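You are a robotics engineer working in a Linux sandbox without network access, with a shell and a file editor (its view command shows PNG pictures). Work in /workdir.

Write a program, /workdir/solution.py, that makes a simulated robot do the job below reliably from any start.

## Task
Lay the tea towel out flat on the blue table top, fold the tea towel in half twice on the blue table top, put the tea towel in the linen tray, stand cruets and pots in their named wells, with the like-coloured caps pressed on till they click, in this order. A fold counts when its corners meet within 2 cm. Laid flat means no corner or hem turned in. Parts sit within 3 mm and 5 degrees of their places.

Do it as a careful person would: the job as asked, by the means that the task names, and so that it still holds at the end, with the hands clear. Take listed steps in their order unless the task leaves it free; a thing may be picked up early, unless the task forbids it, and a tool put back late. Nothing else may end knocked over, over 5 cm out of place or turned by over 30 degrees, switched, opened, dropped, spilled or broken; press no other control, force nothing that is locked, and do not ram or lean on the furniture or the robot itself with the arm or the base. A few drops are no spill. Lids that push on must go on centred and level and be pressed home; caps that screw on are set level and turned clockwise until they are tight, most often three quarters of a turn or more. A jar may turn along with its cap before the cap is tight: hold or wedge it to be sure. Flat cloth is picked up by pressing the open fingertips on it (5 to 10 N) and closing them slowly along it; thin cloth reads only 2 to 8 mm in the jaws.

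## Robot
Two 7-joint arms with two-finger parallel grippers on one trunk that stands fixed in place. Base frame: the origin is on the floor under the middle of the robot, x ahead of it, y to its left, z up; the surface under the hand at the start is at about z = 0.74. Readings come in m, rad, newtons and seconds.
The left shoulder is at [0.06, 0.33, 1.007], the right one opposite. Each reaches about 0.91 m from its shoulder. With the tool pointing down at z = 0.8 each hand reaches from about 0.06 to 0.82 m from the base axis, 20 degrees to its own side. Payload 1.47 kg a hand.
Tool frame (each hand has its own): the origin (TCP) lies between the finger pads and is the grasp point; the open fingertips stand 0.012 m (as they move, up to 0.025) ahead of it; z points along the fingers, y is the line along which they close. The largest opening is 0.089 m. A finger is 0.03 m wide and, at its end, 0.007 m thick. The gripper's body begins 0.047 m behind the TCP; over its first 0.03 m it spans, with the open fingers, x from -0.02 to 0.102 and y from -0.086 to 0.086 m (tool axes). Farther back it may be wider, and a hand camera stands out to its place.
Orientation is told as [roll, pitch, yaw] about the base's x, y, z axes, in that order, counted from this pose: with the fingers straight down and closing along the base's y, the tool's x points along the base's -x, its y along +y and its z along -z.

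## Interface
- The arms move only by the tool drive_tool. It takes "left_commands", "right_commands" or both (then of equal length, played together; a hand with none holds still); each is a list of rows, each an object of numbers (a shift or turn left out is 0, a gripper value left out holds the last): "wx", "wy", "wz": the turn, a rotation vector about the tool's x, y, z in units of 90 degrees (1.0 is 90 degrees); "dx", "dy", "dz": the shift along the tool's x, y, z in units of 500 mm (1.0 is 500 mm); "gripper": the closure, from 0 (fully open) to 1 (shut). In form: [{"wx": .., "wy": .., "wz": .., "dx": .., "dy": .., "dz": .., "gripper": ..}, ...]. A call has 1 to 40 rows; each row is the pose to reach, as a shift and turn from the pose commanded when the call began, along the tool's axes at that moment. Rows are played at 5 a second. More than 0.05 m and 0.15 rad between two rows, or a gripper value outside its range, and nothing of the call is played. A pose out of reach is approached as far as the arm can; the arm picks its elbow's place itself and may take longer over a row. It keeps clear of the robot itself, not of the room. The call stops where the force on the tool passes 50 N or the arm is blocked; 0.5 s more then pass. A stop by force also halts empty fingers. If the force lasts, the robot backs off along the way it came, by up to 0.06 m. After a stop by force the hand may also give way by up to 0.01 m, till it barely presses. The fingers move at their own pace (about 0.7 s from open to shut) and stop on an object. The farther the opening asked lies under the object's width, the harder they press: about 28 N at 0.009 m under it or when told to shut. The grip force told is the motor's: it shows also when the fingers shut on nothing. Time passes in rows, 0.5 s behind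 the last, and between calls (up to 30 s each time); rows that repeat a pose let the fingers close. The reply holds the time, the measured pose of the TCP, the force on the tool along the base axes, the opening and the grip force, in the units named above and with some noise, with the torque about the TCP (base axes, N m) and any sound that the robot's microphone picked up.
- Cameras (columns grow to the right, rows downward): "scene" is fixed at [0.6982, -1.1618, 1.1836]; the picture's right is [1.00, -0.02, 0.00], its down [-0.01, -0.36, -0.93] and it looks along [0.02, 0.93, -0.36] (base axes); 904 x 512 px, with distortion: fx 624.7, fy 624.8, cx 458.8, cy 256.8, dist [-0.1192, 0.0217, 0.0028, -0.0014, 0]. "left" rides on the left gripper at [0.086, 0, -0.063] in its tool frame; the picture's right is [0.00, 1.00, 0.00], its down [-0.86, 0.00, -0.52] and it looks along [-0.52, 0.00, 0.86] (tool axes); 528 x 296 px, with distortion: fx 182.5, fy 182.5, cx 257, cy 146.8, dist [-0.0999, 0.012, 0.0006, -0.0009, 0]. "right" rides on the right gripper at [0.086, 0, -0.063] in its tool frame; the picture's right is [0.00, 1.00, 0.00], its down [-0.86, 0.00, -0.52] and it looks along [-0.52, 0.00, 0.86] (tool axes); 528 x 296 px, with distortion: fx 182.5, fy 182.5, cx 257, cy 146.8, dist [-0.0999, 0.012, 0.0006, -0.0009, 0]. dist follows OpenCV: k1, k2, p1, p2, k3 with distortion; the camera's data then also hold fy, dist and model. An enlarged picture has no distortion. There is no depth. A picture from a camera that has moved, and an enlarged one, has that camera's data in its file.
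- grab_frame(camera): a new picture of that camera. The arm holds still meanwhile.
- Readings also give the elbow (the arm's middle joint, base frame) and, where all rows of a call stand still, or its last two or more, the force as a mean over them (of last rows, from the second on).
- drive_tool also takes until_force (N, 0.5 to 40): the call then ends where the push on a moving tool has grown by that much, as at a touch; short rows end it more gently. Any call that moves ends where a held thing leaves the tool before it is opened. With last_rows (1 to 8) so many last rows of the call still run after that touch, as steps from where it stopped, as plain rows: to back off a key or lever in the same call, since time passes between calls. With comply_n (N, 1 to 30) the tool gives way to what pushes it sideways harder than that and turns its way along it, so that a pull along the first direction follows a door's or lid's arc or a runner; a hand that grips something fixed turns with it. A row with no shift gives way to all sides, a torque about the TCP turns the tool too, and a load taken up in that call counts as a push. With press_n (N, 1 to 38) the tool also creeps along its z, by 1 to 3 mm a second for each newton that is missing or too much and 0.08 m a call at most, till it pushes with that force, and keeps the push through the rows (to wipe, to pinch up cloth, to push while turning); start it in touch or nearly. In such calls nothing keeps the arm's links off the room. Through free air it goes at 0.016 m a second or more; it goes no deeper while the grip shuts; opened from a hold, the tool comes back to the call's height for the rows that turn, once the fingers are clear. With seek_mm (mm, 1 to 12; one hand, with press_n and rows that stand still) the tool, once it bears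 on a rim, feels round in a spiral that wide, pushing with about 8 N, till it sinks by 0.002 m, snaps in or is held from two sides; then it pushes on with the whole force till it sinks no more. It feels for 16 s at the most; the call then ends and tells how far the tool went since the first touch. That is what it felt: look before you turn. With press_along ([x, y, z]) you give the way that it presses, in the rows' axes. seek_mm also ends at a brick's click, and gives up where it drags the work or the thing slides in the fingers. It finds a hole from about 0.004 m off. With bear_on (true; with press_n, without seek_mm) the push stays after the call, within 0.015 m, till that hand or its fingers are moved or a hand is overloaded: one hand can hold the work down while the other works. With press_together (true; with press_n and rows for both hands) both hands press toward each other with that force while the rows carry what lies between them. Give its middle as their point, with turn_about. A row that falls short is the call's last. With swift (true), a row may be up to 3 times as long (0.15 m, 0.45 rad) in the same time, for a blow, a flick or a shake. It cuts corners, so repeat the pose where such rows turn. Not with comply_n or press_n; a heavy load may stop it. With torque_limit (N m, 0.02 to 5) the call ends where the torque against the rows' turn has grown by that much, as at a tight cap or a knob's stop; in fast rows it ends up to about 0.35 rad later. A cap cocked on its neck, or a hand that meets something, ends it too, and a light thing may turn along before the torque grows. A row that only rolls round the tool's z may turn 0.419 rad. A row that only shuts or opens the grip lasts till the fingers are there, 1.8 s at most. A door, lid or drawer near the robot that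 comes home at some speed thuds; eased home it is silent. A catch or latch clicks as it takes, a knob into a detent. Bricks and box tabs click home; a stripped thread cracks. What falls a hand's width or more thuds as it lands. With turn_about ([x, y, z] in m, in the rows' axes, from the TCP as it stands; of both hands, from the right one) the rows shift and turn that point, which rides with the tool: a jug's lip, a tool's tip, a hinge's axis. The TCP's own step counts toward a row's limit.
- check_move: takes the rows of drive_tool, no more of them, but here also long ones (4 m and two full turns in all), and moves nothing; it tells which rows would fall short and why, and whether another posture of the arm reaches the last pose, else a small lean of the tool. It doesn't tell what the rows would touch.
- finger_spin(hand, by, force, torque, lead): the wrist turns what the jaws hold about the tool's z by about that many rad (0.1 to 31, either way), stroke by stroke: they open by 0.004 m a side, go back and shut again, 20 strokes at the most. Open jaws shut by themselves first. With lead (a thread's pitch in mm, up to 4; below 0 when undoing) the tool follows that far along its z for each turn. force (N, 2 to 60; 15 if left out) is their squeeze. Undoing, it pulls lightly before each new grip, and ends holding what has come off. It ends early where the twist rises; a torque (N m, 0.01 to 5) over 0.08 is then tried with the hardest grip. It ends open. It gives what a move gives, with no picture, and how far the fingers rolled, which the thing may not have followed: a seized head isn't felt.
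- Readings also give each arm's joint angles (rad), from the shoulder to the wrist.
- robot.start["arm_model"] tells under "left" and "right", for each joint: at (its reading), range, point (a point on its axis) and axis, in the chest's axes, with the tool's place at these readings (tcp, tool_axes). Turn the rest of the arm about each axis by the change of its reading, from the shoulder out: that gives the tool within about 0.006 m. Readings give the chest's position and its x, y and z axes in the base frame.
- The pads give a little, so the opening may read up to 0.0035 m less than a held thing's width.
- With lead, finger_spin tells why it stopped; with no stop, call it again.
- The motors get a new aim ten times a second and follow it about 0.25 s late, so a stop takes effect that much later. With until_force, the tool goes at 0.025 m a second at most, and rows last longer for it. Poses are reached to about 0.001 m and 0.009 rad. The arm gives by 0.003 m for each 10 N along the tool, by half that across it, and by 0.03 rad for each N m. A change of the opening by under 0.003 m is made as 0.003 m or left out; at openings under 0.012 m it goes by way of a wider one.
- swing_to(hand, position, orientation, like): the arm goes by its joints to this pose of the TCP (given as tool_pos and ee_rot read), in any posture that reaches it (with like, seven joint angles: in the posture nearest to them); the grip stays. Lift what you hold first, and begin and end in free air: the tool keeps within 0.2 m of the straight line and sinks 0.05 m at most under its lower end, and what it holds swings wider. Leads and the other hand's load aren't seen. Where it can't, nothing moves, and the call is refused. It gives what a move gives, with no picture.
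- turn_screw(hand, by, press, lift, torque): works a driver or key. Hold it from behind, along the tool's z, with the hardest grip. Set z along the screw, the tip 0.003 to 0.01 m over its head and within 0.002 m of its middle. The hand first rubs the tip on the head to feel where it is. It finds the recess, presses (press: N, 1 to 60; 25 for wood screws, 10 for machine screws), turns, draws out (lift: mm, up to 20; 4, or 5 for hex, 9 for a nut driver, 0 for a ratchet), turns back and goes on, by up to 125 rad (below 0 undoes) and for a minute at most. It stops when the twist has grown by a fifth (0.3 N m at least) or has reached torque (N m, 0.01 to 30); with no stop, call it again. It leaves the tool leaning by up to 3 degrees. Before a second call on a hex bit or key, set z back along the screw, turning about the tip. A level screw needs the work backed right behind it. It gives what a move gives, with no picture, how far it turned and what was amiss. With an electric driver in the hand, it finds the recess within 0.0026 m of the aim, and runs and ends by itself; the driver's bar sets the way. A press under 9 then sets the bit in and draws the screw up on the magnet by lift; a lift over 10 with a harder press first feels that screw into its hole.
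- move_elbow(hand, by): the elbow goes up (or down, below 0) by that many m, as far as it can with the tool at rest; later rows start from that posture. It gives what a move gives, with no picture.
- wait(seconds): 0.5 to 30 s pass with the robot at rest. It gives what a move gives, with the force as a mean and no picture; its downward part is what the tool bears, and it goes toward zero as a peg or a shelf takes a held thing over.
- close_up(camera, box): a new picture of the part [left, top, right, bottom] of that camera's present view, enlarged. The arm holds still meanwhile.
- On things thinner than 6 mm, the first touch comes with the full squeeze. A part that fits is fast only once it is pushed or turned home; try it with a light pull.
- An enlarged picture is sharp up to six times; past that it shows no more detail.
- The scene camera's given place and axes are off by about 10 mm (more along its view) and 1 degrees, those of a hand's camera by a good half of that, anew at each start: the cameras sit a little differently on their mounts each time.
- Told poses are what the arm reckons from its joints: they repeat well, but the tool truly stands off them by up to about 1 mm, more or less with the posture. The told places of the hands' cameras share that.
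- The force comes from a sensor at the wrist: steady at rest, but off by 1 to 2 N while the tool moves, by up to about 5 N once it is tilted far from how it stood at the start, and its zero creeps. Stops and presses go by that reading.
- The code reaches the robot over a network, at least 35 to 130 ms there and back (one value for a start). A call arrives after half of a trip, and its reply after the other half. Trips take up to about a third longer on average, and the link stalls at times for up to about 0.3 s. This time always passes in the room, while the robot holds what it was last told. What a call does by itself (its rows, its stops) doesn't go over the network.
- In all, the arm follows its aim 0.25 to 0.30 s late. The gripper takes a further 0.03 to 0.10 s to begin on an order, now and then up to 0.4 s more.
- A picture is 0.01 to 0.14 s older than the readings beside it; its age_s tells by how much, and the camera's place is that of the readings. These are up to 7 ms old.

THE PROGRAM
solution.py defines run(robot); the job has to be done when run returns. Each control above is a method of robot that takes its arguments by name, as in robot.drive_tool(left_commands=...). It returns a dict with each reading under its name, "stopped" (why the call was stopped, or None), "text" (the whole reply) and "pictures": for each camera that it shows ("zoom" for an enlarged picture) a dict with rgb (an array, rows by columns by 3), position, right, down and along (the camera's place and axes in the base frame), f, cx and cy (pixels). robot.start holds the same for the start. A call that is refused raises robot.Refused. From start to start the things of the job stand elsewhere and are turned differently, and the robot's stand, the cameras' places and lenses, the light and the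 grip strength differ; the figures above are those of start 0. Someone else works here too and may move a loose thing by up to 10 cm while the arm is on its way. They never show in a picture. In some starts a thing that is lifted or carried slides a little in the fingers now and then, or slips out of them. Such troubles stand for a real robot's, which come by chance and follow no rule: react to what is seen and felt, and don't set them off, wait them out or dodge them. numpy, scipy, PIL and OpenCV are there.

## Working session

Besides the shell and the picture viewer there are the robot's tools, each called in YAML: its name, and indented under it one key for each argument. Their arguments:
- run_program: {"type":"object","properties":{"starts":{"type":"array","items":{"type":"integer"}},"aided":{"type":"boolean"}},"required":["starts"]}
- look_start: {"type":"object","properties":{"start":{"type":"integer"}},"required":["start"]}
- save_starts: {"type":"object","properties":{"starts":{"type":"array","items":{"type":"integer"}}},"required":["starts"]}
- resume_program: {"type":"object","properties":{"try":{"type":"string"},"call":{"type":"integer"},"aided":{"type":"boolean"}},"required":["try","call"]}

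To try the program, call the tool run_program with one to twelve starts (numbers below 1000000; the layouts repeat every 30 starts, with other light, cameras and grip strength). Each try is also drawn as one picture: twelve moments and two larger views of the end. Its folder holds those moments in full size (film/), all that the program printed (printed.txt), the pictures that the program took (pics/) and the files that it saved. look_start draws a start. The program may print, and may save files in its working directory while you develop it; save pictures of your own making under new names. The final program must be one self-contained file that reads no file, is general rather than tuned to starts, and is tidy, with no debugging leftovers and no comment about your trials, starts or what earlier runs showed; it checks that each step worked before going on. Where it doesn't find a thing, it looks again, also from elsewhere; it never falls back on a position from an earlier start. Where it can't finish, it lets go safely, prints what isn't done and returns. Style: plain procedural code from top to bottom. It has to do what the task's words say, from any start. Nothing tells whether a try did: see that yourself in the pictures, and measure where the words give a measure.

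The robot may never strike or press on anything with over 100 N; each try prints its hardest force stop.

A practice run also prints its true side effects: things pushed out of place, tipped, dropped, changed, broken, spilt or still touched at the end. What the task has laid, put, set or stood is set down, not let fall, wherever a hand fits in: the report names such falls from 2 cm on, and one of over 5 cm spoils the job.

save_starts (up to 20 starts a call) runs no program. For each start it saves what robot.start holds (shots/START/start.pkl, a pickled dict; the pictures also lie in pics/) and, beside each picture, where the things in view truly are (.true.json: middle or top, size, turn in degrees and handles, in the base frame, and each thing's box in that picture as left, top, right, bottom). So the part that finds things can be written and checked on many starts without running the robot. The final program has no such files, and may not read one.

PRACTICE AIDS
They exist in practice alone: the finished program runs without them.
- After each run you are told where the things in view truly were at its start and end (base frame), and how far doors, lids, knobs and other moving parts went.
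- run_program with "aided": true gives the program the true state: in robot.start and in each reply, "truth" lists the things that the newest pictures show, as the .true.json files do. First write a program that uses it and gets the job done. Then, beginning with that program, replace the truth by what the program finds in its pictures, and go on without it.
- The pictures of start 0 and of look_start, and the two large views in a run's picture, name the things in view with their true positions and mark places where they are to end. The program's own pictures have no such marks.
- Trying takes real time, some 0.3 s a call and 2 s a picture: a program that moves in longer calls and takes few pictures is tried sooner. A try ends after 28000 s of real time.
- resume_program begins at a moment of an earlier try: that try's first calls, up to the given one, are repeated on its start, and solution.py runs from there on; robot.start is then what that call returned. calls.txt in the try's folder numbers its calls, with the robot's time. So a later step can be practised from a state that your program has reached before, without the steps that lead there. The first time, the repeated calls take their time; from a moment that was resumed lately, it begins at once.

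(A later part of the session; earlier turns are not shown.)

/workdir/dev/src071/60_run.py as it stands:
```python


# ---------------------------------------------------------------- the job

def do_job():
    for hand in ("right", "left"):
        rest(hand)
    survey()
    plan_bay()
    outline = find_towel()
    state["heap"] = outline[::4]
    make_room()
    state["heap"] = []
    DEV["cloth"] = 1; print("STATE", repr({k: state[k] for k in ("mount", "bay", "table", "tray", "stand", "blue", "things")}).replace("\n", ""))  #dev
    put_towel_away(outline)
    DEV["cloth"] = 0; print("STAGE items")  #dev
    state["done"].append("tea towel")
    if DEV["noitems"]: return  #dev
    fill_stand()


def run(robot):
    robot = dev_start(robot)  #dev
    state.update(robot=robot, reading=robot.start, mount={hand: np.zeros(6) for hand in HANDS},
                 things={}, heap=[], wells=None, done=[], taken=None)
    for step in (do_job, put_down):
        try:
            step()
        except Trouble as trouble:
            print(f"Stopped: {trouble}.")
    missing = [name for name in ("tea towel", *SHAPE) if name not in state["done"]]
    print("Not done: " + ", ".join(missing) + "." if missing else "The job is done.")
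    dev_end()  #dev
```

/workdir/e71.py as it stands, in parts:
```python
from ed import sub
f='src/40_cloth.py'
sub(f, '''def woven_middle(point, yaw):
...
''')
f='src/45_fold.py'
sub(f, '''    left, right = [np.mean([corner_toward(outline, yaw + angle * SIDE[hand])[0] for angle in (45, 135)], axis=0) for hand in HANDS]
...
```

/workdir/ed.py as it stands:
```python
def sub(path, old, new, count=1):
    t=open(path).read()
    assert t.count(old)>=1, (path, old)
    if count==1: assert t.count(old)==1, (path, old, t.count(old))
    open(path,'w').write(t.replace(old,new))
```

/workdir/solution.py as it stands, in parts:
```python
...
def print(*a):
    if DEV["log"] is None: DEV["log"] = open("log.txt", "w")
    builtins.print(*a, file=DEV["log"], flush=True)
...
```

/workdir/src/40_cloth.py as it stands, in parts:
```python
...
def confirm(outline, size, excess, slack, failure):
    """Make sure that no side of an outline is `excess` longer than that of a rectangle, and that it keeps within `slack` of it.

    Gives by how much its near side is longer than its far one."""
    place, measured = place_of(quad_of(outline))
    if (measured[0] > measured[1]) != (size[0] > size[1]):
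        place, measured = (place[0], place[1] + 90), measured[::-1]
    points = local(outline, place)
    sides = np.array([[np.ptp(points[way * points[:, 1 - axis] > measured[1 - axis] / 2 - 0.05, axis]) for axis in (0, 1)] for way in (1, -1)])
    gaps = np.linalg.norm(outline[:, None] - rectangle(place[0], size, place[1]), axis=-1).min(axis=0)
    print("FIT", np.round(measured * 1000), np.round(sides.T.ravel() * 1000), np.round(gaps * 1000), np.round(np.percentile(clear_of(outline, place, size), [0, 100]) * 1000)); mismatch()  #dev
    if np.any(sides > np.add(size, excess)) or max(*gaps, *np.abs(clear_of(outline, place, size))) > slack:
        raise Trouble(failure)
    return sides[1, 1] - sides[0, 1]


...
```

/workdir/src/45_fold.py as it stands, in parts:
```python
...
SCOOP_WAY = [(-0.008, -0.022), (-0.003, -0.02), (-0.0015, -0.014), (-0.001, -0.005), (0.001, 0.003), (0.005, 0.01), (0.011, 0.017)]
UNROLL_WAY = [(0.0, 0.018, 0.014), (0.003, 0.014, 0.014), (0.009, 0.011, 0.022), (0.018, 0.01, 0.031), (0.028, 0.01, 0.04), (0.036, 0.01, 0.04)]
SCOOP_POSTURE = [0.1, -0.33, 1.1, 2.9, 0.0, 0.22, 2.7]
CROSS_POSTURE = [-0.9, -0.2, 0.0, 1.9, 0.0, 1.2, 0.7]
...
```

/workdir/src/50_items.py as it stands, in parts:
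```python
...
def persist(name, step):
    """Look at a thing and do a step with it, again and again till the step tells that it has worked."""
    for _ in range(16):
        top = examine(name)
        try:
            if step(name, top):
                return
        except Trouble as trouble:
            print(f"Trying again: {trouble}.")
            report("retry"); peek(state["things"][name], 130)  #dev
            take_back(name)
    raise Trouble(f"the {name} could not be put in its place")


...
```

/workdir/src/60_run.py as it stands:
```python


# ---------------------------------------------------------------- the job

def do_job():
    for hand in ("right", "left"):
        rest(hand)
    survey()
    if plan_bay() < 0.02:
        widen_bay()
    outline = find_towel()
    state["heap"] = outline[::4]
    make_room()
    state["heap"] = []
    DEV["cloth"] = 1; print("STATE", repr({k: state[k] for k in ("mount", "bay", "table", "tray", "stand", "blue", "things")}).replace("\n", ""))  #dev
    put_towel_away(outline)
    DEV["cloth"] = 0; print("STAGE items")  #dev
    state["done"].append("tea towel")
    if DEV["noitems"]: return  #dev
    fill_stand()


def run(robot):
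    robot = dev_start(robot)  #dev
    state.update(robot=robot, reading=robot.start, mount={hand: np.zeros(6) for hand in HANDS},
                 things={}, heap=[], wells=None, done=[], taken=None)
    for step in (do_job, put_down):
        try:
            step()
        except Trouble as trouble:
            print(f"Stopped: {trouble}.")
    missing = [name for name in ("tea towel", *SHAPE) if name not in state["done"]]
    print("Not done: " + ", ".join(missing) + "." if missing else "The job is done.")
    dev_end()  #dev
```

```bash
cd /workdir; for d in runs/072*; do echo $d; grep -hE "^(BAY|STAGE|The towel is not|FIT|MATCH|STRIPE|Stopped|Not done|The job|GRIP|span|SPLIT)|widen|STOP" $d/log.txt | cut -c1-200; done
```

```text
runs/072_start120
BAY (array([ 0.426, -0.055]), 8) 0.017895449971421028 (array([0.637, 0.286]), np.float64(11.0))
48 fly<widen_bay t58/84 L[660,170,830] F[0,0,0] g40.5/0
49 widen_bay<do_job t61/86 L[659,171,795] F[0,0,0] g40.5/0
50 set_gap<widen_bay t62/88 L[659,171,796] F[0,0,0] g4.8/27
51 widen_bay<do_job t65/90 L[649,207,796] F[0,-2,1] g4.8/27
52 set_gap<widen_bay t66/92 L[649,207,795] F[0,0,0] g24.8/0
BAY (array([ 0.415, -0.015]), 4) 0.03527598418506946 (array([0.633, 0.325]), np.float64(7.666666666666666))
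69 lower_till_touch<move_on_table t96/125 R[530,-233,769] F[0,0,0] g26.7/24 STOP stopped in row 19 (right hand): the force on the tool changed by as much as was asked; the
STAGE flatten
95 pull_taut<take_lowest_corner t148/240 L[544,279,1215] F[0,-2,0] g2.0/28 R[581,-288,1215] F[0,2,0] g2.8/5 STOP stopped in row 3 (left hand): the force on the tool changed by as much as was asked; th
span 0.5676966000236646 [0.002, 0.0028]
108 pull_taut<take_short_side t180/315 L[545,258,1215] F[0,-2,0] g2.4/28 R[580,-269,1214] F[0,2,0] g2.4/28 STOP stopped in row 2 (right hand): the force on the tool changed by as much as was asked; th
span 0.527342274443688 [0.0024, 0.0024]
121 pull_taut<lay_out t214/397 L[501,108,1285] F[0,-2,0] g2.4/28 R[517,-124,1283] F[0,2,0] g2.4/28 STOP stopped in row 1 (left hand): the force on the tool changed by as much as was asked; the c C[[12
span 0.2264890389314459 [0.0024, 0.0024]
FIT [478. 315.] [480. 482. 320. 314.] [10.  5.  6.  0.] [-7.  5.]
MATCH [[473, 9], [472, 12]] max 571
STAGE fold1
STRIPE [-8.4 -8. ]
GRIP [0.0024, 0.0024]
FIT [240. 317.] [243. 243. 321. 321.] [5. 2. 1. 2.] [-4.  4.]
MATCH [[1, -1], [-2, 6]] max 320
STAGE items
Not done: oil cruet, vinegar cruet, salt pot, pepper pot, green cap, purple cap.
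MATCH [[1, -1], [-2, 6]] max 320
runs/072_start139
BAY (array([ 0.31 , -0.115]), 0) 0.02430021480514999 (array([0.531, 0.241]), np.float64(-23.0))
61 lower_till_touch<move_on_table t77/106 R[523,-468,815] F[1,1,0] g42.0/26 STOP stopped in row 20 (right hand): the force on the tool changed by as much as was asked; the
75 lower_till_touch<move_on_table t100/130 R[344,-438,815] F[0,0,0] g41.1/24 STOP stopped in row 19 (right hand): the force on the tool changed by as much as was asked; the
89 lower_till_touch<move_on_table t123/153 R[533,-357,796] F[1,0,0] g35.6/26 STOP stopped in row 19 (right hand): the force on the tool changed by as much as was asked; the
103 lower_till_touch<move_on_table t145/177 R[363,-338,769] F[0,0,2] g26.8/26 STOP stopped in row 18 (right hand): the force on the tool changed by as much as was asked; the
STAGE flatten
130 pull_taut<take_lowest_corner t192/289 L[461,124,1215] F[0,-1,0] g2.4/28 R[459,-354,1215] F[1,2,0] g3.5/27 STOP stopped in row 2 (right hand): the force on the tool changed by as much as was asked;
span 0.4770548988262322 [0.0024, 0.0035]
149 pull_taut<take_lowest_corner t225/388 L[461,159,1215] F[0,-1,0] g2.4/28 R[461,-389,1216] F[1,2,0] g2.0/28 STOP stopped in row 2 (left hand): the force on the tool changed by as much as was asked; 
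span 0.5475251566165505 [0.0024, 0.002]
162 pull_taut<take_short_side t261/476 L[461,145,1214] F[0,-1,0] g2.4/28 R[463,-374,1214] F[0,2,0] g2.4/28 STOP stopped in row 2 (left hand): the force on the tool changed by as much as was asked; the
span 0.5187903658912733 [0.0024, 0.0024]
175 pull_taut<lay_out t289/548 L[406,2,1286] F[0,-1,0] g2.4/28 R[411,-228,1284] F[0,2,0] g2.4/28 STOP stopped in row 1 (left hand): the force on the tool changed by as much as was asked; the c C[[122,
span 0.22619472454113704 [0.0024, 0.0024]
FIT [472. 312.] [474. 476. 316. 317.] [8. 5. 8. 8.] [-7.  2.]
MATCH [[474, -3], [472, -8]] max 569
STAGE fold1
STRIPE [-5.8 -5.3]
GRIP [0.0029, 0.0024]
FIT [236. 314.] [239. 239. 314. 320.] [6. 4. 5. 1.] [-4.  3.]
MATCH [[1, 0], [0, -1]] max 319
STAGE items
Not done: oil cruet, vinegar cruet, salt pot, pepper pot, green cap, purple cap.
MATCH [[1, 0], [0, -1]] max 319
runs/072_start149
BAY (array([ 0.403, -0.15 ]), 16) -0.016171725253499785 (array([0.561, 0.204]), np.float64(27.666666666666668))
48 fly<widen_bay t59/84 L[616,101,830] F[0,0,0] g40.0/0
49 widen_bay<do_job t61/86 L[616,100,795] F[0,0,0] g40.0/0
50 set_gap<widen_bay t63/88 L[616,100,796] F[0,0,1] g4.7/27
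51 widen_bay<do_job t66/92 L[584,127,795] F[1,-1,4] g5.0/27
52 set_gap<widen_bay t67/92 L[584,127,795] F[0,0,0] g24.8/0
BAY (array([ 0.403, -0.115]), 16) 0.017472434104270868 (array([0.551, 0.24 ]), np.float64(15.666666666666666))
69 lower_till_touch<move_on_table t99/128 R[514,-421,815] F[1,0,1] g41.8/24 STOP stopped in row 19 (right hand): the force on the tool changed by as much as was asked; the
83 lower_till_touch<move_on_table t127/157 R[574,-500,814] F[0,0,0] g41.8/26 STOP stopped in row 18 (right hand): the force on the tool changed by as much as was asked; the
STAGE flatten
110 pull_taut<take_lowest_corner t188/300 L[486,138,1216] F[0,-1,0] g2.9/28 R[603,-285,1214] F[0,1,0] g5.8/4 STOP stopped in row 1 (right hand): the force on the tool changed by as much as was asked; 
span 0.44007550753847197 [0.0029, 0.0058]
128 pull_taut<take_lowest_corner t218/388 L[468,198,1215] F[1,-2,0] g2.9/28 R[620,-347,1216] F[0,2,0] g1.4/28 STOP stopped in row 3 (left hand): the force on the tool changed by as much as was asked; 
span 0.566719287246538 [0.0029, 0.0014]
156 pull_taut<take_lowest_corner t275/529 L[477,176,1215] F[0,-1,0] g1.4/28 R[613,-322,1214] F[0,1,0] g2.5/28 STOP stopped in row 2 (right hand): the force on the tool changed by as much as was asked;
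span 0.517071209680497 [0.0014, 0.0025]
169 pull_taut<lay_out t310/638 L[462,24,1284] F[0,-2,0] g2.5/23 R[527,-200,1284] F[0,1,0] g2.5/28 STOP stopped in row 1 (right hand): the force on the tool changed by as much as was asked; the  C[[47,
span 0.2268918325913233 [0.0025, 0.0025]
FIT [471. 310.] [472. 479. 315. 310.] [ 7. 15.  5. 12.] [-11.   4.]
MATCH [[-474, 0], [-467, 1]] max 569
STAGE fold1
STRIPE [8.7 6.6]
GRIP [0.0025, 0.0025]
FIT [238. 313.] [241. 241. 316. 315.] [5. 8. 3. 2.] [-6.  2.]
MATCH [[0, 1], [-3, 1]] max 315
STAGE items
Not done: oil cruet, vinegar cruet, salt pot, pepper pot, green cap, purple cap.
MATCH [[0, 1], [-3, 1]] max 315
runs/072_start179
BAY (array([ 0.403, -0.145]), 16) -0.0162279607688443 (array([0.562, 0.205]), np.float64(27.666666666666668))
48 fly<widen_bay t59/85 L[616,101,830] F[0,0,1] g39.7/0
49 widen_bay<do_job t61/87 L[617,100,795] F[0,0,0] g39.7/0
50 set_gap<widen_bay t63/89 L[617,100,795] F[0,0,0] g5.2/20
51 widen_bay<do_job t65/92 L[584,128,795] F[0,-1,0] g5.2/20
52 set_gap<widen_bay t67/93 L[584,128,795] F[0,0,0] g24.9/0
BAY (array([ 0.403, -0.115]), 16) 0.01664195031264698 (array([0.551, 0.241]), np.float64(15.333333333333334))
69 lower_till_touch<move_on_table t99/127 R[514,-418,815] F[0,0,0] g41.5/19 STOP stopped in row 18 (right hand): the force on the tool changed by as much as was asked; the
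83 lower_till_touch<move_on_table t126/157 R[575,-498,815] F[0,0,0] g41.5/19 STOP stopped in row 20 (right hand): the force on the tool changed by as much as was asked; the
STAGE flatten
110 pull_taut<take_lowest_corner t177/289 L[487,136,1215] F[0,-2,-1] g2.3/21 R[603,-284,1216] F[0,2,0] g3.2/21 STOP stopped in row 2 (left hand): the force on the tool changed by as much as was asked;
span 0.436519066937314 [0.0023, 0.0032]
128 pull_taut<take_lowest_corner t207/367 L[465,210,1215] F[0,-2,0] g2.3/21 R[624,-356,1215] F[-1,2,0] g2.3/21 STOP stopped in row 4 (right hand): the force on the tool changed by as much as was asked
span 0.5891520225040339 [0.0023, 0.0023]
141 pull_taut<take_short_side t250/462 L[477,179,1216] F[0,-2,0] g2.3/21 R[613,-327,1214] F[0,2,0] g2.3/21 STOP stopped in row 2 (right hand): the force on the tool changed by as much as was asked; th
span 0.5247773393410521 [0.0023, 0.0023]
154 pull_taut<lay_out t283/547 L[464,18,1284] F[1,-2,0] g2.3/21 R[520,-191,1283] F[-1,2,0] g2.9/10 STOP stopped in row 1 (right hand): the force on the tool changed by as much as was asked; the  C[[12
span 0.21017432340052344 [0.0023, 0.0029]
FIT [472. 313.] [476. 475. 317. 314.] [6. 4. 4. 8.] [-6.  1.]
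MATCH [[474, -3], [475, -8]] max 569
STAGE fold1
STRIPE [-6.8 -7. ]
GRIP [0.0023, 0.0023]
FIT [236. 314.] [241. 238. 315. 318.] [3. 2. 6. 1.] [-5.  2.]
MATCH [[0, 1], [2, 1]] max 318
STAGE items
Not done: oil cruet, vinegar cruet, salt pot, pepper pot, green cap, purple cap.
MATCH [[0, 1], [2, 1]] max 318
```

```bash
cd /workdir && cat > /tmp/e2.py <<'EOF'
from ed import sub
sub("src/45_fold.py", "        except Trouble as trouble:\n            print(f\"The towel is not done", "        except (Trouble, ValueError) as trouble:\n            print(f\"The towel is not done")
sub("src/60_run.py", "except Trouble as trouble", "except (Trouble, ValueError) as trouble")
sub("src/50_items.py", "except Trouble as trouble", "except (Trouble, ValueError) as trouble")
EOF
PYTHONPATH=. python3 /tmp/e2.py && python3 build.py final 10 20 30 35 40 45 50 60 && python3 undef.py; grep -nE "print\(|DEV|#dev|peek|open\(|pickle" solution.py; awk 'length>140{print FNR": "length}' solution.py; python3 - <<'EOF'
import re
t=open('/workdir/solution.py').read()
print(len(re.findall(r'\n\n\n\n',t)), 'triple blanks')
EOF
sed -n '/^# -* seeing/,/^# -* getting to know/p' solution.py | head -420; grep -n "^# ---" solution.py
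```

```text
1975 lines
unused ['run']
1522:            print(f"The towel is not done: {trouble}.")
1778:            print(f"Trying again: {trouble}.")
1973:            print(f"Stopped: {trouble}.")
1975:    print("Not done: " + ", ".join(missing) + "." if missing else "The job is done.")
876: 143
1311: 144
1 triple blanks
# ---------------------------------------------------------------- seeing

def camera_of(picture, mount=None):
    """The place and axes of a picture's camera, corrected by how it sits on its mount."""
    mount = state["mount"][picture["hand"]] if mount is None else mount
    axes = np.stack([picture["right"], picture["down"], picture["along"]], axis=1)
    return picture["position"] + axes @ mount[:3], axes @ Rotation.from_rotvec(mount[3:]).as_matrix()


def project(picture, points):
    origin, axes = camera_of(picture)
    local = (points - origin) @ axes
    depth = np.maximum(local[..., 2], 1e-3)
    x, y = local[..., 0] / depth, local[..., 1] / depth
    if "dist" in picture:
        k1, k2, p1, p2 = picture["dist"][:4]
        r2 = np.minimum(x * x + y * y, 5.0)
        radial = 1 + k1 * r2 + k2 * r2 * r2
        x, y = (x * radial + 2 * p1 * x * y + p2 * (r2 + 2 * x * x),
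                y * radial + p1 * (r2 + 2 * y * y) + 2 * p2 * x * y)
    return np.stack([picture["f"] * x + picture["cx"], picture.get("fy", picture["f"]) * y + picture["cy"]], axis=-1)


def snapshot(hand):
    return dict(state["robot"].grab_frame(camera=hand)["pictures"][hand], hand=hand, gap=gap_of(hand))


def enlargement(hand, points):
    """A picture of just the part of the hand camera's view that holds these points."""
    position, axes = pose_of(hand)
    pitch = math.radians(CAMERA_PITCH)
    lens = dict(state["lens"][hand], hand=hand, position=position + axes @ CAMERA_IN_TOOL, right=axes[:, 1],
                down=axes @ [-math.cos(pitch), 0, -math.sin(pitch)], along=axes @ [-math.sin(pitch), 0, math.cos(pitch)])
    pixels = project(lens, np.asarray(points))
    size = np.array(lens["rgb"].shape[1::-1])
    low = np.clip(pixels.min(axis=0), 0, size - 40)
    high = np.clip(pixels.max(axis=0), low + 40, size)
    box = [int(value) for value in (*low, *high)]
    return dict(state["robot"].close_up(camera=hand, box=box)["pictures"]["zoom"], hand=hand, gap=gap_of(hand))


def ring(centre, radius, height=0.0):
    return np.array([above(centre[:2] + radius * way, height) for way in CIRCLE])


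def view_pose(hand, point, height, azimuth=None):
    """A pose from which the camera sees the point from this height, from as nearly overhead as the arm can."""
    radial = outward(hand, point)
    azimuth = radial if azimuth is None else azimuth
    for back in sorted(np.arange(-0.2, 0.45, 0.01), key=abs):
        axes = lean(math.degrees(math.atan2(back, height)), radial) @ attitude(azimuth, CAMERA_PITCH - 13)
        pose = (above(np.asarray(point)[:2] - back * heading(radial), height) - axes @ CAMERA_IN_TOOL, axes)
        if not too_far(hand, pose) and not too_near(hand, pose):
            return pose
    raise Trouble("no view of that place is in reach")


def log_colours(rgb):
    """Redness, blueness and lightness, on scales on which the light's colour is a mere offset."""
    logs = np.log(cv2.GaussianBlur(rgb.astype(np.float32), (0, 0), 0.8) + 4)
    return np.stack([logs[..., 0] - logs[..., 1], logs[..., 2] - logs[..., 1], logs.mean(axis=2)], axis=-1)


def table_colour(picture):
    """The colour of the blue top, which is the bluest large thing in a wide view."""
    colours = log_colours(picture["rgb"]).reshape(-1, 3)
    colours = colours[colours[:, 2] > np.median(colours[:, 2]) - 0.3]
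    blueness = colours[:, 1] - colours[:, 0]
    return np.median(colours[blueness > np.percentile(blueness, 90) - 0.12], axis=0)


def tints(picture):
    return log_colours(picture["rgb"]) - state["blue"][picture["hand"]]


def sample(picture, image, points):
    """An image's values at points in space, and which of them are in view and not behind the fingers."""
    pixels = project(picture, points).astype(np.float32)
    seen = np.all((pixels >= 1) & (pixels <= np.array(image.shape[1::-1]) - 2), axis=-1)
    sideways, down = np.moveaxis((pixels - [picture["cx"], picture["cy"]]) / picture["f"], -1, 0)
    seen &= (down < 0.21) | ((down < 0.65) & (np.abs(sideways) < 4 * picture["gap"] - 0.02))
    flat = np.resize(pixels, (pixels[..., 0].size // 1000 + 1, 1000, 2))
    values = cv2.remap(image, flat, None, cv2.INTER_LINEAR).reshape(-1, *image.shape[2:])
    return values[:seen.size].reshape(*seen.shape, *image.shape[2:]), seen


def flatten(picture, image, centre, radius, cell, height=0.0):
    """Resample an image on a level square grid; gives the values, where they are in view, and the grid's points."""
    steps = np.arange(radius, -radius, -cell)
    grid = np.stack(np.meshgrid(centre[0] + steps, centre[1] + steps, [TABLE_Z + height], indexing="ij"), axis=-1)[:, :, 0]
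    return (*sample(picture, image, grid), grid[..., :2])


def disc(radius):
    return cv2.getStructuringElement(cv2.MORPH_ELLIPSE, (2 * radius + 1, 2 * radius + 1))


def tidy(mask, radius):
    """The mask without specks, threads and pinholes."""
    mask = cv2.morphologyEx(mask.astype(np.uint8), cv2.MORPH_CLOSE, disc(1))
    return cv2.morphologyEx(mask, cv2.MORPH_OPEN, disc(radius)) > 0


# ---------------------------------------------------------------- finding things

CRUET = dict(radius=0.021, height=0.102, shoulder=0.07, grip=0.05, rims=((0.102, 0.0053), (0.102, 0.0075), (0.07, 0.021)),
             profile=((0, 0.021), (0.07, 0.021), (0.087, 0.0095), (0.102, 0.0075)))
POT = dict(radius=0.018, height=0.06, shoulder=0.05, grip=0.031, rims=((0.06, 0.012), (0.05, 0.018)),
           profile=((0, 0.018), (0.05, 0.018), (0.06, 0.012)))
CAP = dict(radius=0.0135, height=0.02, shoulder=0.02, grip=0.004, rims=((0.02, 0.0133),),
           profile=((0, 0.0135), (0.02, 0.0135)))
SHAPE = {"oil cruet": CRUET, "vinegar cruet": CRUET, "salt pot": POT, "pepper pot": POT, "green cap": CAP, "purple cap": CAP}
COLOUR = {"oil cruet": "green", "vinegar cruet": "purple", "salt pot": "cream", "pepper pot": "dark",
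          "green cap": "green", "purple cap": "purple"}
TABLE_SIZE = (0.69, 1.09)
TRAY_SIZE, TRAY_HEIGHT, TRAY_FLOOR = (0.32, 0.24), 0.05, 0.005
STAND_SIZE, STAND_HEIGHT, WELL_FLOOR = (0.132, 0.14), 0.024, 0.007
WELL_COLUMN, WELL_ROWS, LABEL_ROWS = 0.033, (0.04, -0.03), (0.008, -0.059)


def ramp(values, low, high):
    return np.clip((values - low) / (high - low), 0, 1)


def likeness(picture, colour):
    """How well each pixel fits a named colour, from 0 to 1."""
    red, blue, light = np.moveaxis(tints(picture), -1, 0)
    hue, chroma = np.degrees(np.arctan2(blue, red)), np.hypot(red, blue)
    green = ramp(chroma, 0.15, 0.3) * ramp(np.abs(hue + 100), 36, 26)
    purple = ramp(chroma, 0.14, 0.26) * ramp(np.abs(hue - 35), 45, 32)
    if colour == "dark":
        step = int(picture["f"] / 22)
        around = cv2.resize(ndimage.percentile_filter(light[::step, ::step], 65, size=13), light.shape[::-1])
        return ramp(around - light, 0.25, 0.75) * (1 - green) * (1 - purple) * ramp(red, 0.7, 0.5)
    if colour == "cream":
        checks = tidy((chroma > 0.45) & (np.abs(hue + 17) < 17), 1)
        return (ramp(chroma, 0.2, 0.3) * ramp(chroma, 0.68, 0.58) * ramp(np.abs(hue + 57), 22, 14) * ramp(light, -0.95, -0.7)
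                * (1 - cv2.dilate(checks.astype(np.uint8), disc(int(picture["f"] / 18)))))
    if colour == "wood":
        return ramp(np.abs(hue + 50), 24, 16)
    if colour == "blue":
        return ramp(red - blue, 0.3, 0.18) * ramp(chroma, 0.28, 0.2) * ramp(light, -1.2, -0.9)
    fit = green if colour == "green" else purple
    return np.maximum(fit, ndimage.binary_fill_holes(fit > 0.5))


def mean_seen(samples, enough=0.5):
    """The mean, for each row of sampled points, over the views that show enough of the row."""
    total = weight = 0
    for values, seen in samples:
        counts = seen.mean(axis=-1) >= enough
        total = total + counts * (values * seen).sum(axis=-1) / np.maximum(seen.sum(axis=-1), 1)
        weight = weight + counts
    return total / np.maximum(weight, 1)


def find_table(pictures):
    """The near right and the far left corner of the blue top."""
    views = [flatten(picture, likeness(picture, "blue"), (0.62, -0.3), 0.5, 0.003) for picture in pictures]
    labels = ndimage.label(tidy(mean_seen([(blue[..., None], seen[..., None]) for blue, seen, _ in views]) > 0.5, 5))[0]
    blue, grid = labels == 1 + np.argmax(np.bincount(labels.ravel())[1:]), views[0][2]
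    fronts = np.where(blue, grid[..., 0], 9).min(axis=0)[blue.sum(axis=0) > 50]
    rights = np.where(blue, grid[..., 1], 9).min(axis=1)[blue.sum(axis=1) > 50]
    corner = np.array([np.percentile(fronts, 35), np.percentile(rights, 35)])
    return corner, corner + TABLE_SIZE


def on_table(points, margin):
    low, high = np.array(state["table"])
    return np.all((points[..., :2] > low + margin) & (points[..., :2] < high - margin), axis=-1)


def local(points, place):
    """Points in the axes of a place, which is (centre, yaw)."""
    return (np.asarray(points)[..., :2] - place[0]) @ np.stack([heading(place[1]), heading(place[1] + 90)], axis=1)


def spot(place, along, across, height=0.0):
    return above(place[0] + along * heading(place[1]) + across * heading(place[1] + 90), height)


def clear_of(points, place, size):
    """How far points lie outside a rectangle."""
    beyond = np.abs(local(points, place)) - np.array(size) / 2
    return np.linalg.norm(np.maximum(beyond, 0), axis=-1) + np.minimum(beyond.max(axis=-1), 0)


def floor_at(place):
    """The height of what a thing at this place stands on."""
    if clear_of(place, state["tray"], TRAY_SIZE) < 0:
        return TRAY_FLOOR
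    if not state["wells"] or clear_of(place, state["stand"], STAND_SIZE) > 0:
        return 0.0
    return WELL_FLOOR if min(distance(local(place, state["stand"]), well) for well in state["wells"].values()) < 0.006 else STAND_HEIGHT


def refine(score, start, reach, step):
    """The best parameters on ever finer grids round `start`, and their score."""
    best, reach, step = np.array(start, float), np.array(reach, float), np.array(step, float)
    for _ in range(3):
        trials = best + np.array(list(itertools.product(*[np.arange(-r, r + s / 2, s) for r, s in zip(reach, step)])))
        scores = score(trials)
        best, reach, step = trials[np.argmax(scores)], step, step / 3
    return best, scores.max()


def placed(points, trials):
    """A model's points at each of many places (x, y, yaw)."""
    return np.einsum("tij,pj->tpi", about_z(trials[:, 2:]), points) + (trials * [1, 1, 0])[:, None]


def table_points(step, margin=0.0):
    low, high = state["table"]
    return np.stack(np.meshgrid(*[np.arange(a + margin, b - margin, step) for a, b in zip(low, high)]), axis=-1).reshape(-1, 2)


def tinted(pictures, images, places, height):
    """Those of the places at which, at this height, some picture shows the colour."""
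    points = np.column_stack([places, np.full(len(places), TABLE_Z + height)])[None]
    return places[np.max([np.prod(sample(picture, image, points), axis=0)[0] for picture, image in zip(pictures, images)], axis=0) > 0.2]


def woodiness(pictures, chroma):
    """How well each pixel fits wood with this depth of colour."""
    return [likeness(picture, "wood") * ramp(np.linalg.norm(tints(picture)[..., :2], axis=-1), chroma - 0.06, chroma + 0.06)
            for picture in pictures]


def find_wooden(pictures, images, size, height, places):
    """Where among these places a wooden rectangle of this size lies, or None."""
    shares = np.linspace(-1, 1, 5)
    border = np.array([(a, b) for a in shares for b in shares if max(abs(a), abs(b)) == 1])
    inner, outer = [np.array([above(point, height) for margin in margins for point in border * (np.array(size) / 2 + margin)])
                    for margins in ((-0.003, -0.01, -0.025), (0.003, 0.01, 0.025))]

    def score(trials):
        insides, outsides = [[sample(picture, image, placed(points, trials)) for picture, image in zip(pictures, images)]
                             for points in (inner, outer)]
        return mean_seen(insides, 0.7) - mean_seen(outsides)

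    trials = np.array([(*place, yaw) for place in places for yaw in range(-90, 90, 10)])
    if len(trials) == 0:
        return None
    best, fit = refine(score, trials[np.argmax(score(trials))], [0.016, 0.016, 9], [0.004, 0.004, 3])
    return (best[:2], best[2]) if fit > 0.55 else None


def find_tray(pictures):
    return find_wooden(pictures, woodiness(pictures, 0.5), TRAY_SIZE, TRAY_HEIGHT, table_points(0.015, 0.11))


def find_stand(pictures):
    places, images = table_points(0.01, 0.05), woodiness(pictures, 0.3)
    places = tinted(pictures, images, places[clear_of(places, state["tray"], TRAY_SIZE) > 0.06], STAND_HEIGHT)
    return find_wooden(pictures, images, STAND_SIZE, STAND_HEIGHT, places)


def contrast(picture, image, inner, outer):
    """How sharply the image changes between pairs of points, as a mean over each row of pairs."""
    (one, seen), (two, _) = sample(picture, image, inner), sample(picture, image, outer)
    return mean_seen([(np.sqrt(np.linalg.norm(one - two, axis=-1)), seen)], 0.2)


def fit_stand(picture, place):
    """The stand's exact place, by where its outline parts wood from table."""
    colours, camera = cv2.GaussianBlur(tints(picture)[..., :2], (0, 0), 1.0), camera_of(picture)[0]
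    inner, outer = [], []
    for normal in np.array([(1, 0), (0, 1), (-1, 0), (0, -1)]):
        middle = normal * STAND_SIZE / 2
        height = 0.0 if (local(camera, place) - middle) @ normal > 0 else STAND_HEIGHT
        for share in np.linspace(-0.058, 0.058, 14):
            inner.append([*(middle + share * normal[::-1] - 0.0009 * normal), TABLE_Z + height])
            outer.append([*(middle + share * normal[::-1] + 0.0009 * normal), TABLE_Z + height])

    best, score = refine(lambda trials: contrast(picture, colours, placed(inner, trials), placed(outer, trials)),
                         [*place[0], place[1]], [0.012, 0.012, 8], [0.0015, 0.0015, 1.6])
    return (best[:2], best[2]), score


def read_labels(picture, place):
    """Turn the stand's place till its labels lie under its wells; tell the wells apart by the length of their names."""
    light = log_colours(picture["rgb"])[..., 2]

    def lettering(turned, column, row):
        patch = [[spot(turned, column + x, row + y, STAND_HEIGHT) for x in np.arange(-0.026, 0.0261, 0.001)]
                 for y in np.arange(-0.004, 0.0041, 0.001)]
        return (sample(picture, light, np.array(patch))[0] > wood + 0.4).any(axis=0).mean()

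    top, seen, grid = flatten(picture, light, place[0], 0.06, 0.002, STAND_HEIGHT)
    wood = np.percentile(top[seen & (clear_of(grid, place, STAND_SIZE) < 0)], 65)
    readings = []
    for turn in (0, 90, 180, 270):
        turned = (place[0], wrap(place[1] + turn))
        readings.append((np.array([[lettering(turned, side * WELL_COLUMN, row) for side in (-1, 1)] for row in LABEL_ROWS]), turned))
    lengths, place = max(readings, key=lambda reading: reading[0].min() + reading[0].mean())
    if lengths.min() < 0.2:
        raise Trouble("the names on the stand cannot be read")
    wells = {}
    for row, pair, names in zip(WELL_ROWS, lengths, (("oil cruet", "vinegar cruet"), ("salt pot", "pepper pot"))):
        wells.update({name: (WELL_COLUMN * (2 * side - 1), row) for name, side in zip(names, np.argsort(pair))})
    return place, wells


def behind_others(camera, points, name):
    """Which points line up, for a camera, with a taller thing whose place is known."""
    hidden = np.zeros(points.shape[:-1], bool)
    for other, place in state["things"].items():
        shape = SHAPE[other]
        if shape["height"] > SHAPE[name]["height"]:
            for height in np.linspace(0, shape["height"], 6):
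                crossing = camera + (points - camera) * (camera[2] - TABLE_Z - height) / (camera[2] - points[..., 2:])
                hidden |= np.linalg.norm(crossing[..., :2] - place, axis=-1) < shape["radius"] * (1.15 if height < 0.09 else 0.7)
    return hidden


def upright_fit(picture, image, name, places, floor):
    """For each place, how a thing standing there stands out in a likeness image, sampled over its body."""
    shape, camera = SHAPE[name], camera_of(picture)[0]
    radius, heights = shape["radius"], floor + shape["shoulder"] * np.array([0.2, 0.5, 0.8, 1.0])
    away = (places - camera[:2]) / (np.linalg.norm(places - camera[:2], axis=1, keepdims=True) + 1e-9)

    def values(offsets):
        points = np.stack([np.column_stack([places + ahead * away + aside * away[:, ::-1] * [1, -1], np.full(len(places), TABLE_Z + z)])
                           for ahead, aside, z in offsets], axis=1)
        found, seen = sample(picture, image, points)
        return found, seen & ~behind_others(camera, points, name)

    inside, seen = values([(0, side * 0.65 * radius, z) for z in heights for side in (-1, 0, 1)]
                          + [(-0.65 * radius, 0, heights[0]), (0.65 * radius, 0, heights[-1]), (0, 0, floor + 0.9 * shape["height"])])
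    wide = radius + 0.006
    outside = values([(0, side * wide, z) for z in heights[1:] for side in (-1, 1)]
                     + [(-wide, 0, floor), (wide, 0, floor + shape["height"])] * 2)[0]
    return inside - outside.mean(axis=1, keepdims=True), seen


def find_thing(pictures, name, near=(0.62, -0.2), reach=0.5, least=0.55, floor=0.0):
    """Where, within reach of a point, a thing is on the open table or, with a floor, on the stand; else None."""
    images = [likeness(picture, COLOUR[name]) for picture in pictures]
    places = table_points(0.003, -0.01)
    beside_stand = clear_of(places, state["stand"], STAND_SIZE)
    places = places[(np.linalg.norm(places - near, axis=1) < reach) & (clear_of(places, state["tray"], TRAY_SIZE) > 0.005)
                    & (beside_stand < 0 if floor else beside_stand > 0.005)]
    places = tinted(pictures, images, places, floor + SHAPE[name]["height"] / 3) if len(places) else places
    if len(places) == 0:
        return None
    scores = mean_seen([upright_fit(picture, image, name, places, floor) for picture, image in zip(pictures, images)], 0.6)
    best = (scores > scores.max() - 0.06) & (np.linalg.norm(places - places[np.argmax(scores)], axis=1) < 0.025)
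    return places[best].mean(axis=0) if scores.max() > least else None


def fit_upright(picture, name, place, floor=0.0):
    """The exact place of a round thing, by its rims and its outline."""
    shape, colours = SHAPE[name], log_colours(picture["rgb"])
    facing = bearing(camera_of(picture)[0][:2] - place)
    marks = [(height, radius, angle) for height, radius in shape["rims"] for angle in range(0, 360, 10)]
    marks += [(height, shape["radius"], facing + angle) for height in np.linspace(0.4, 1, 8) * shape["shoulder"] for angle in (-85, 85)]
    marks += [(0, shape["radius"], facing + angle) for angle in range(-80, 81, 10) if floor == 0]
    inner, outer = [np.array([above((radius + offset) * heading(angle), floor + height) for height, radius, angle in marks])
                    for offset in (-0.0007, 0.0007)]

    def score(trials):
        shifts = np.column_stack([trials, np.zeros(len(trials))])[:, None]
        return contrast(picture, colours, inner + shifts, outer + shifts)

    return refine(score, place, [0.0099, 0.0099], [0.0009, 0.0009])[0]


def covered(picture, image, name, place, top):
    """The values of an image that a thing covers, with its middle over this place and its top end pointing this way."""
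    shape = SHAPE[name]
    middle = above(place, floor_at(place) + (shape["height"] / 2 if top[2] else shape["radius"]))
    circle = CIRCLE @ np.linalg.svd([top])[2][1:]
    rings = project(picture, np.array([middle + (along - shape["height"] / 2) * top + radius * circle
                                       for along, radius in shape["profile"]])).round().astype(np.int32)
    mask = np.zeros(image.shape, np.uint8)
    for pair in zip(rings, rings[1:]):
        cv2.fillConvexPoly(mask, cv2.convexHull(np.vstack(pair)), 1)
    return image[mask > 0]


def fit_resting(picture, name, near):
    """The place of a thing that may stand, lie or be upside down, and the way its top end points; None if nothing fits."""
    image, shape = likeness(picture, COLOUR[name]), SHAPE[name]

    def top_of(trial):
        return np.append(heading(trial[2]), 0) if len(trial) == 3 else UP

    def score(trials):
        return np.array([(covered(picture, image, name, trial[:2], top_of(trial)) - 0.5).sum() for trial in trials])

    reach = shape["height"] / 2
    fits = [refine(score, near, [0.012, 0.012], [0.004, 0.004]), refine(score, [*near, 0], [reach, reach, 180], [reach / 3, reach / 3, 30])]
    fits.append(refine(score, fits[1][0] + [0, 0, 180], [0.012, 0.012, 8], [0.004, 0.004, 4]))
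    best = max(fits, key=lambda fit: fit[1] * (1.03 if len(fit[0]) == 2 else 1))[0]
    place, top = best[:2], top_of(best)
    values = covered(picture, image, name, place, top)
    rim, hollow = [sample(picture, log_colours(picture["rgb"])[..., 2], ring(place, radius, floor_at(place) + CAP["height"]))[0]
                   for radius in (0.011, 0.006)]
    if values.sum() <= values.size / 2:
        return None
    return place, -top if shape is CAP and top[2] and np.median(rim) - np.percentile(hollow, 30) > 0.25 else top


# ---------------------------------------------------------------- getting to know the table
38:# ---------------------------------------------------------------- geometry
147:# ---------------------------------------------------------------- moving
294:# ---------------------------------------------------------------- seeing
397:# ---------------------------------------------------------------- finding things
697:# ---------------------------------------------------------------- getting to know the table
796:# ---------------------------------------------------------------- the towel: seeing it
930:# ---------------------------------------------------------------- the towel: handling it
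1302:# ---------------------------------------------------------------- the towel: folding it and putting it away
1528:# ---------------------------------------------------------------- cruets, pots and caps: planning
1614:# ---------------------------------------------------------------- cruets, pots and caps: handling
1783:# ---------------------------------------------------------------- filling the stand
1875:# ---------------------------------------------------------------- making room for the towel
1949:# ---------------------------------------------------------------- the job
```

```bash
cd /workdir && sed -n '876p;1311p' solution.py && cat > /tmp/e3.py <<'EOF'
from ed import sub
sub("src/40_cloth.py", """    sides = np.array([[np.ptp(points[way * points[:, 1 - axis] > measured[1 - axis] / 2 - 0.05, axis]) for axis in (0, 1)] for way in (1, -1)])""",
"""    sides = np.array([[np.ptp(points[way * points[:, 1 - axis] > measured[1 - axis] / 2 - 0.05, axis]) for axis in (0, 1)]
                      for way in (1, -1)])""")
sub("src/45_fold.py", """(0.018, 0.01, 0.031), (0.028""", """(0.018, 0.01, 0.031),
              (0.028""")
t=open("src/50_items.py").read().rstrip("\n")+"\n\n\n"; open("src/50_items.py","w").write(t)
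EOF
PYTHONPATH=. python3 /tmp/e3.py && cat build.py && python3 build.py final 10 20 30 35 40 45 50 60 && python3 undef.py; awk 'length>140{print FNR": "length}' solution.py; python3 -c "
import re
t=open('/workdir/solution.py').read()
print([t[:m.start()].count('\n') for m in re.finditer(r'\n\n\n\n',t)])"; tail -32 solution.py; cp solution.py dev/final073.py; cp -r src dev/src073
```

```text
    sides = np.array([[np.ptp(points[way * points[:, 1 - axis] > measured[1 - axis] / 2 - 0.05, axis]) for axis in (0, 1)] for way in (1, -1)])
UNROLL_WAY = [(0.0, 0.018, 0.014), (0.003, 0.014, 0.014), (0.009, 0.011, 0.022), (0.018, 0.01, 0.031), (0.028, 0.01, 0.04), (0.036, 0.01, 0.04)]
import sys,re
# usage: build.py [final] parts...
a=sys.argv[1:]; final=a[0]=='final'
if final: a=a[1:]
import glob
t=''.join(open(glob.glob(f'/workdir/src/{p}*.py')[0]).read() for p in a)
if final: t=''.join(l for l in t.splitlines(True) if not l.rstrip().endswith('#dev'))
compile(t,'solution.py','exec'); open('/workdir/solution.py','w').write(t); print(len(t.splitlines()),'lines')
1977 lines
unused ['run']
[1945]
            persist(name, park)




# ---------------------------------------------------------------- the job

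def do_job():
    for hand in ("right", "left"):
        rest(hand)
    survey()
    if plan_bay() < 0.02:
        widen_bay()
    outline = find_towel()
    state["heap"] = outline[::4]
    make_room()
    state["heap"] = []
    put_towel_away(outline)
    state["done"].append("tea towel")
    fill_stand()


def run(robot):
    state.update(robot=robot, reading=robot.start, mount={hand: np.zeros(6) for hand in HANDS},
                 things={}, heap=[], wells=None, done=[], taken=None)
    for step in (do_job, put_down):
        try:
            step()
        except (Trouble, ValueError) as trouble:
            print(f"Stopped: {trouble}.")
    missing = [name for name in ("tea towel", *SHAPE) if name not in state["done"]]
    print("Not done: " + ", ".join(missing) + "." if missing else "The job is done.")
```

```bash
cd /workdir && python3 - <<'EOF'
t=open("src/50_items.py").read().rstrip("\n")+"\n"; open("src/50_items.py","w").write(t)
EOF
python3 build.py final 10 20 30 35 40 45 50 60 && python3 undef.py; sed -n 1942,1952p solution.py; cp solution.py dev/final073.py
```

```text
1975 lines
unused ['run']

def make_room():
    for name in sorted(SHAPE, key=lambda name: (-SHAPE[name]["height"], state["things"][name][1])):
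        if out_of_the_way(name, state["things"][name][None])[0] < -0.01:
            persist(name, park)


# ---------------------------------------------------------------- the job

def do_job():
    for hand in ("right", "left"):
```

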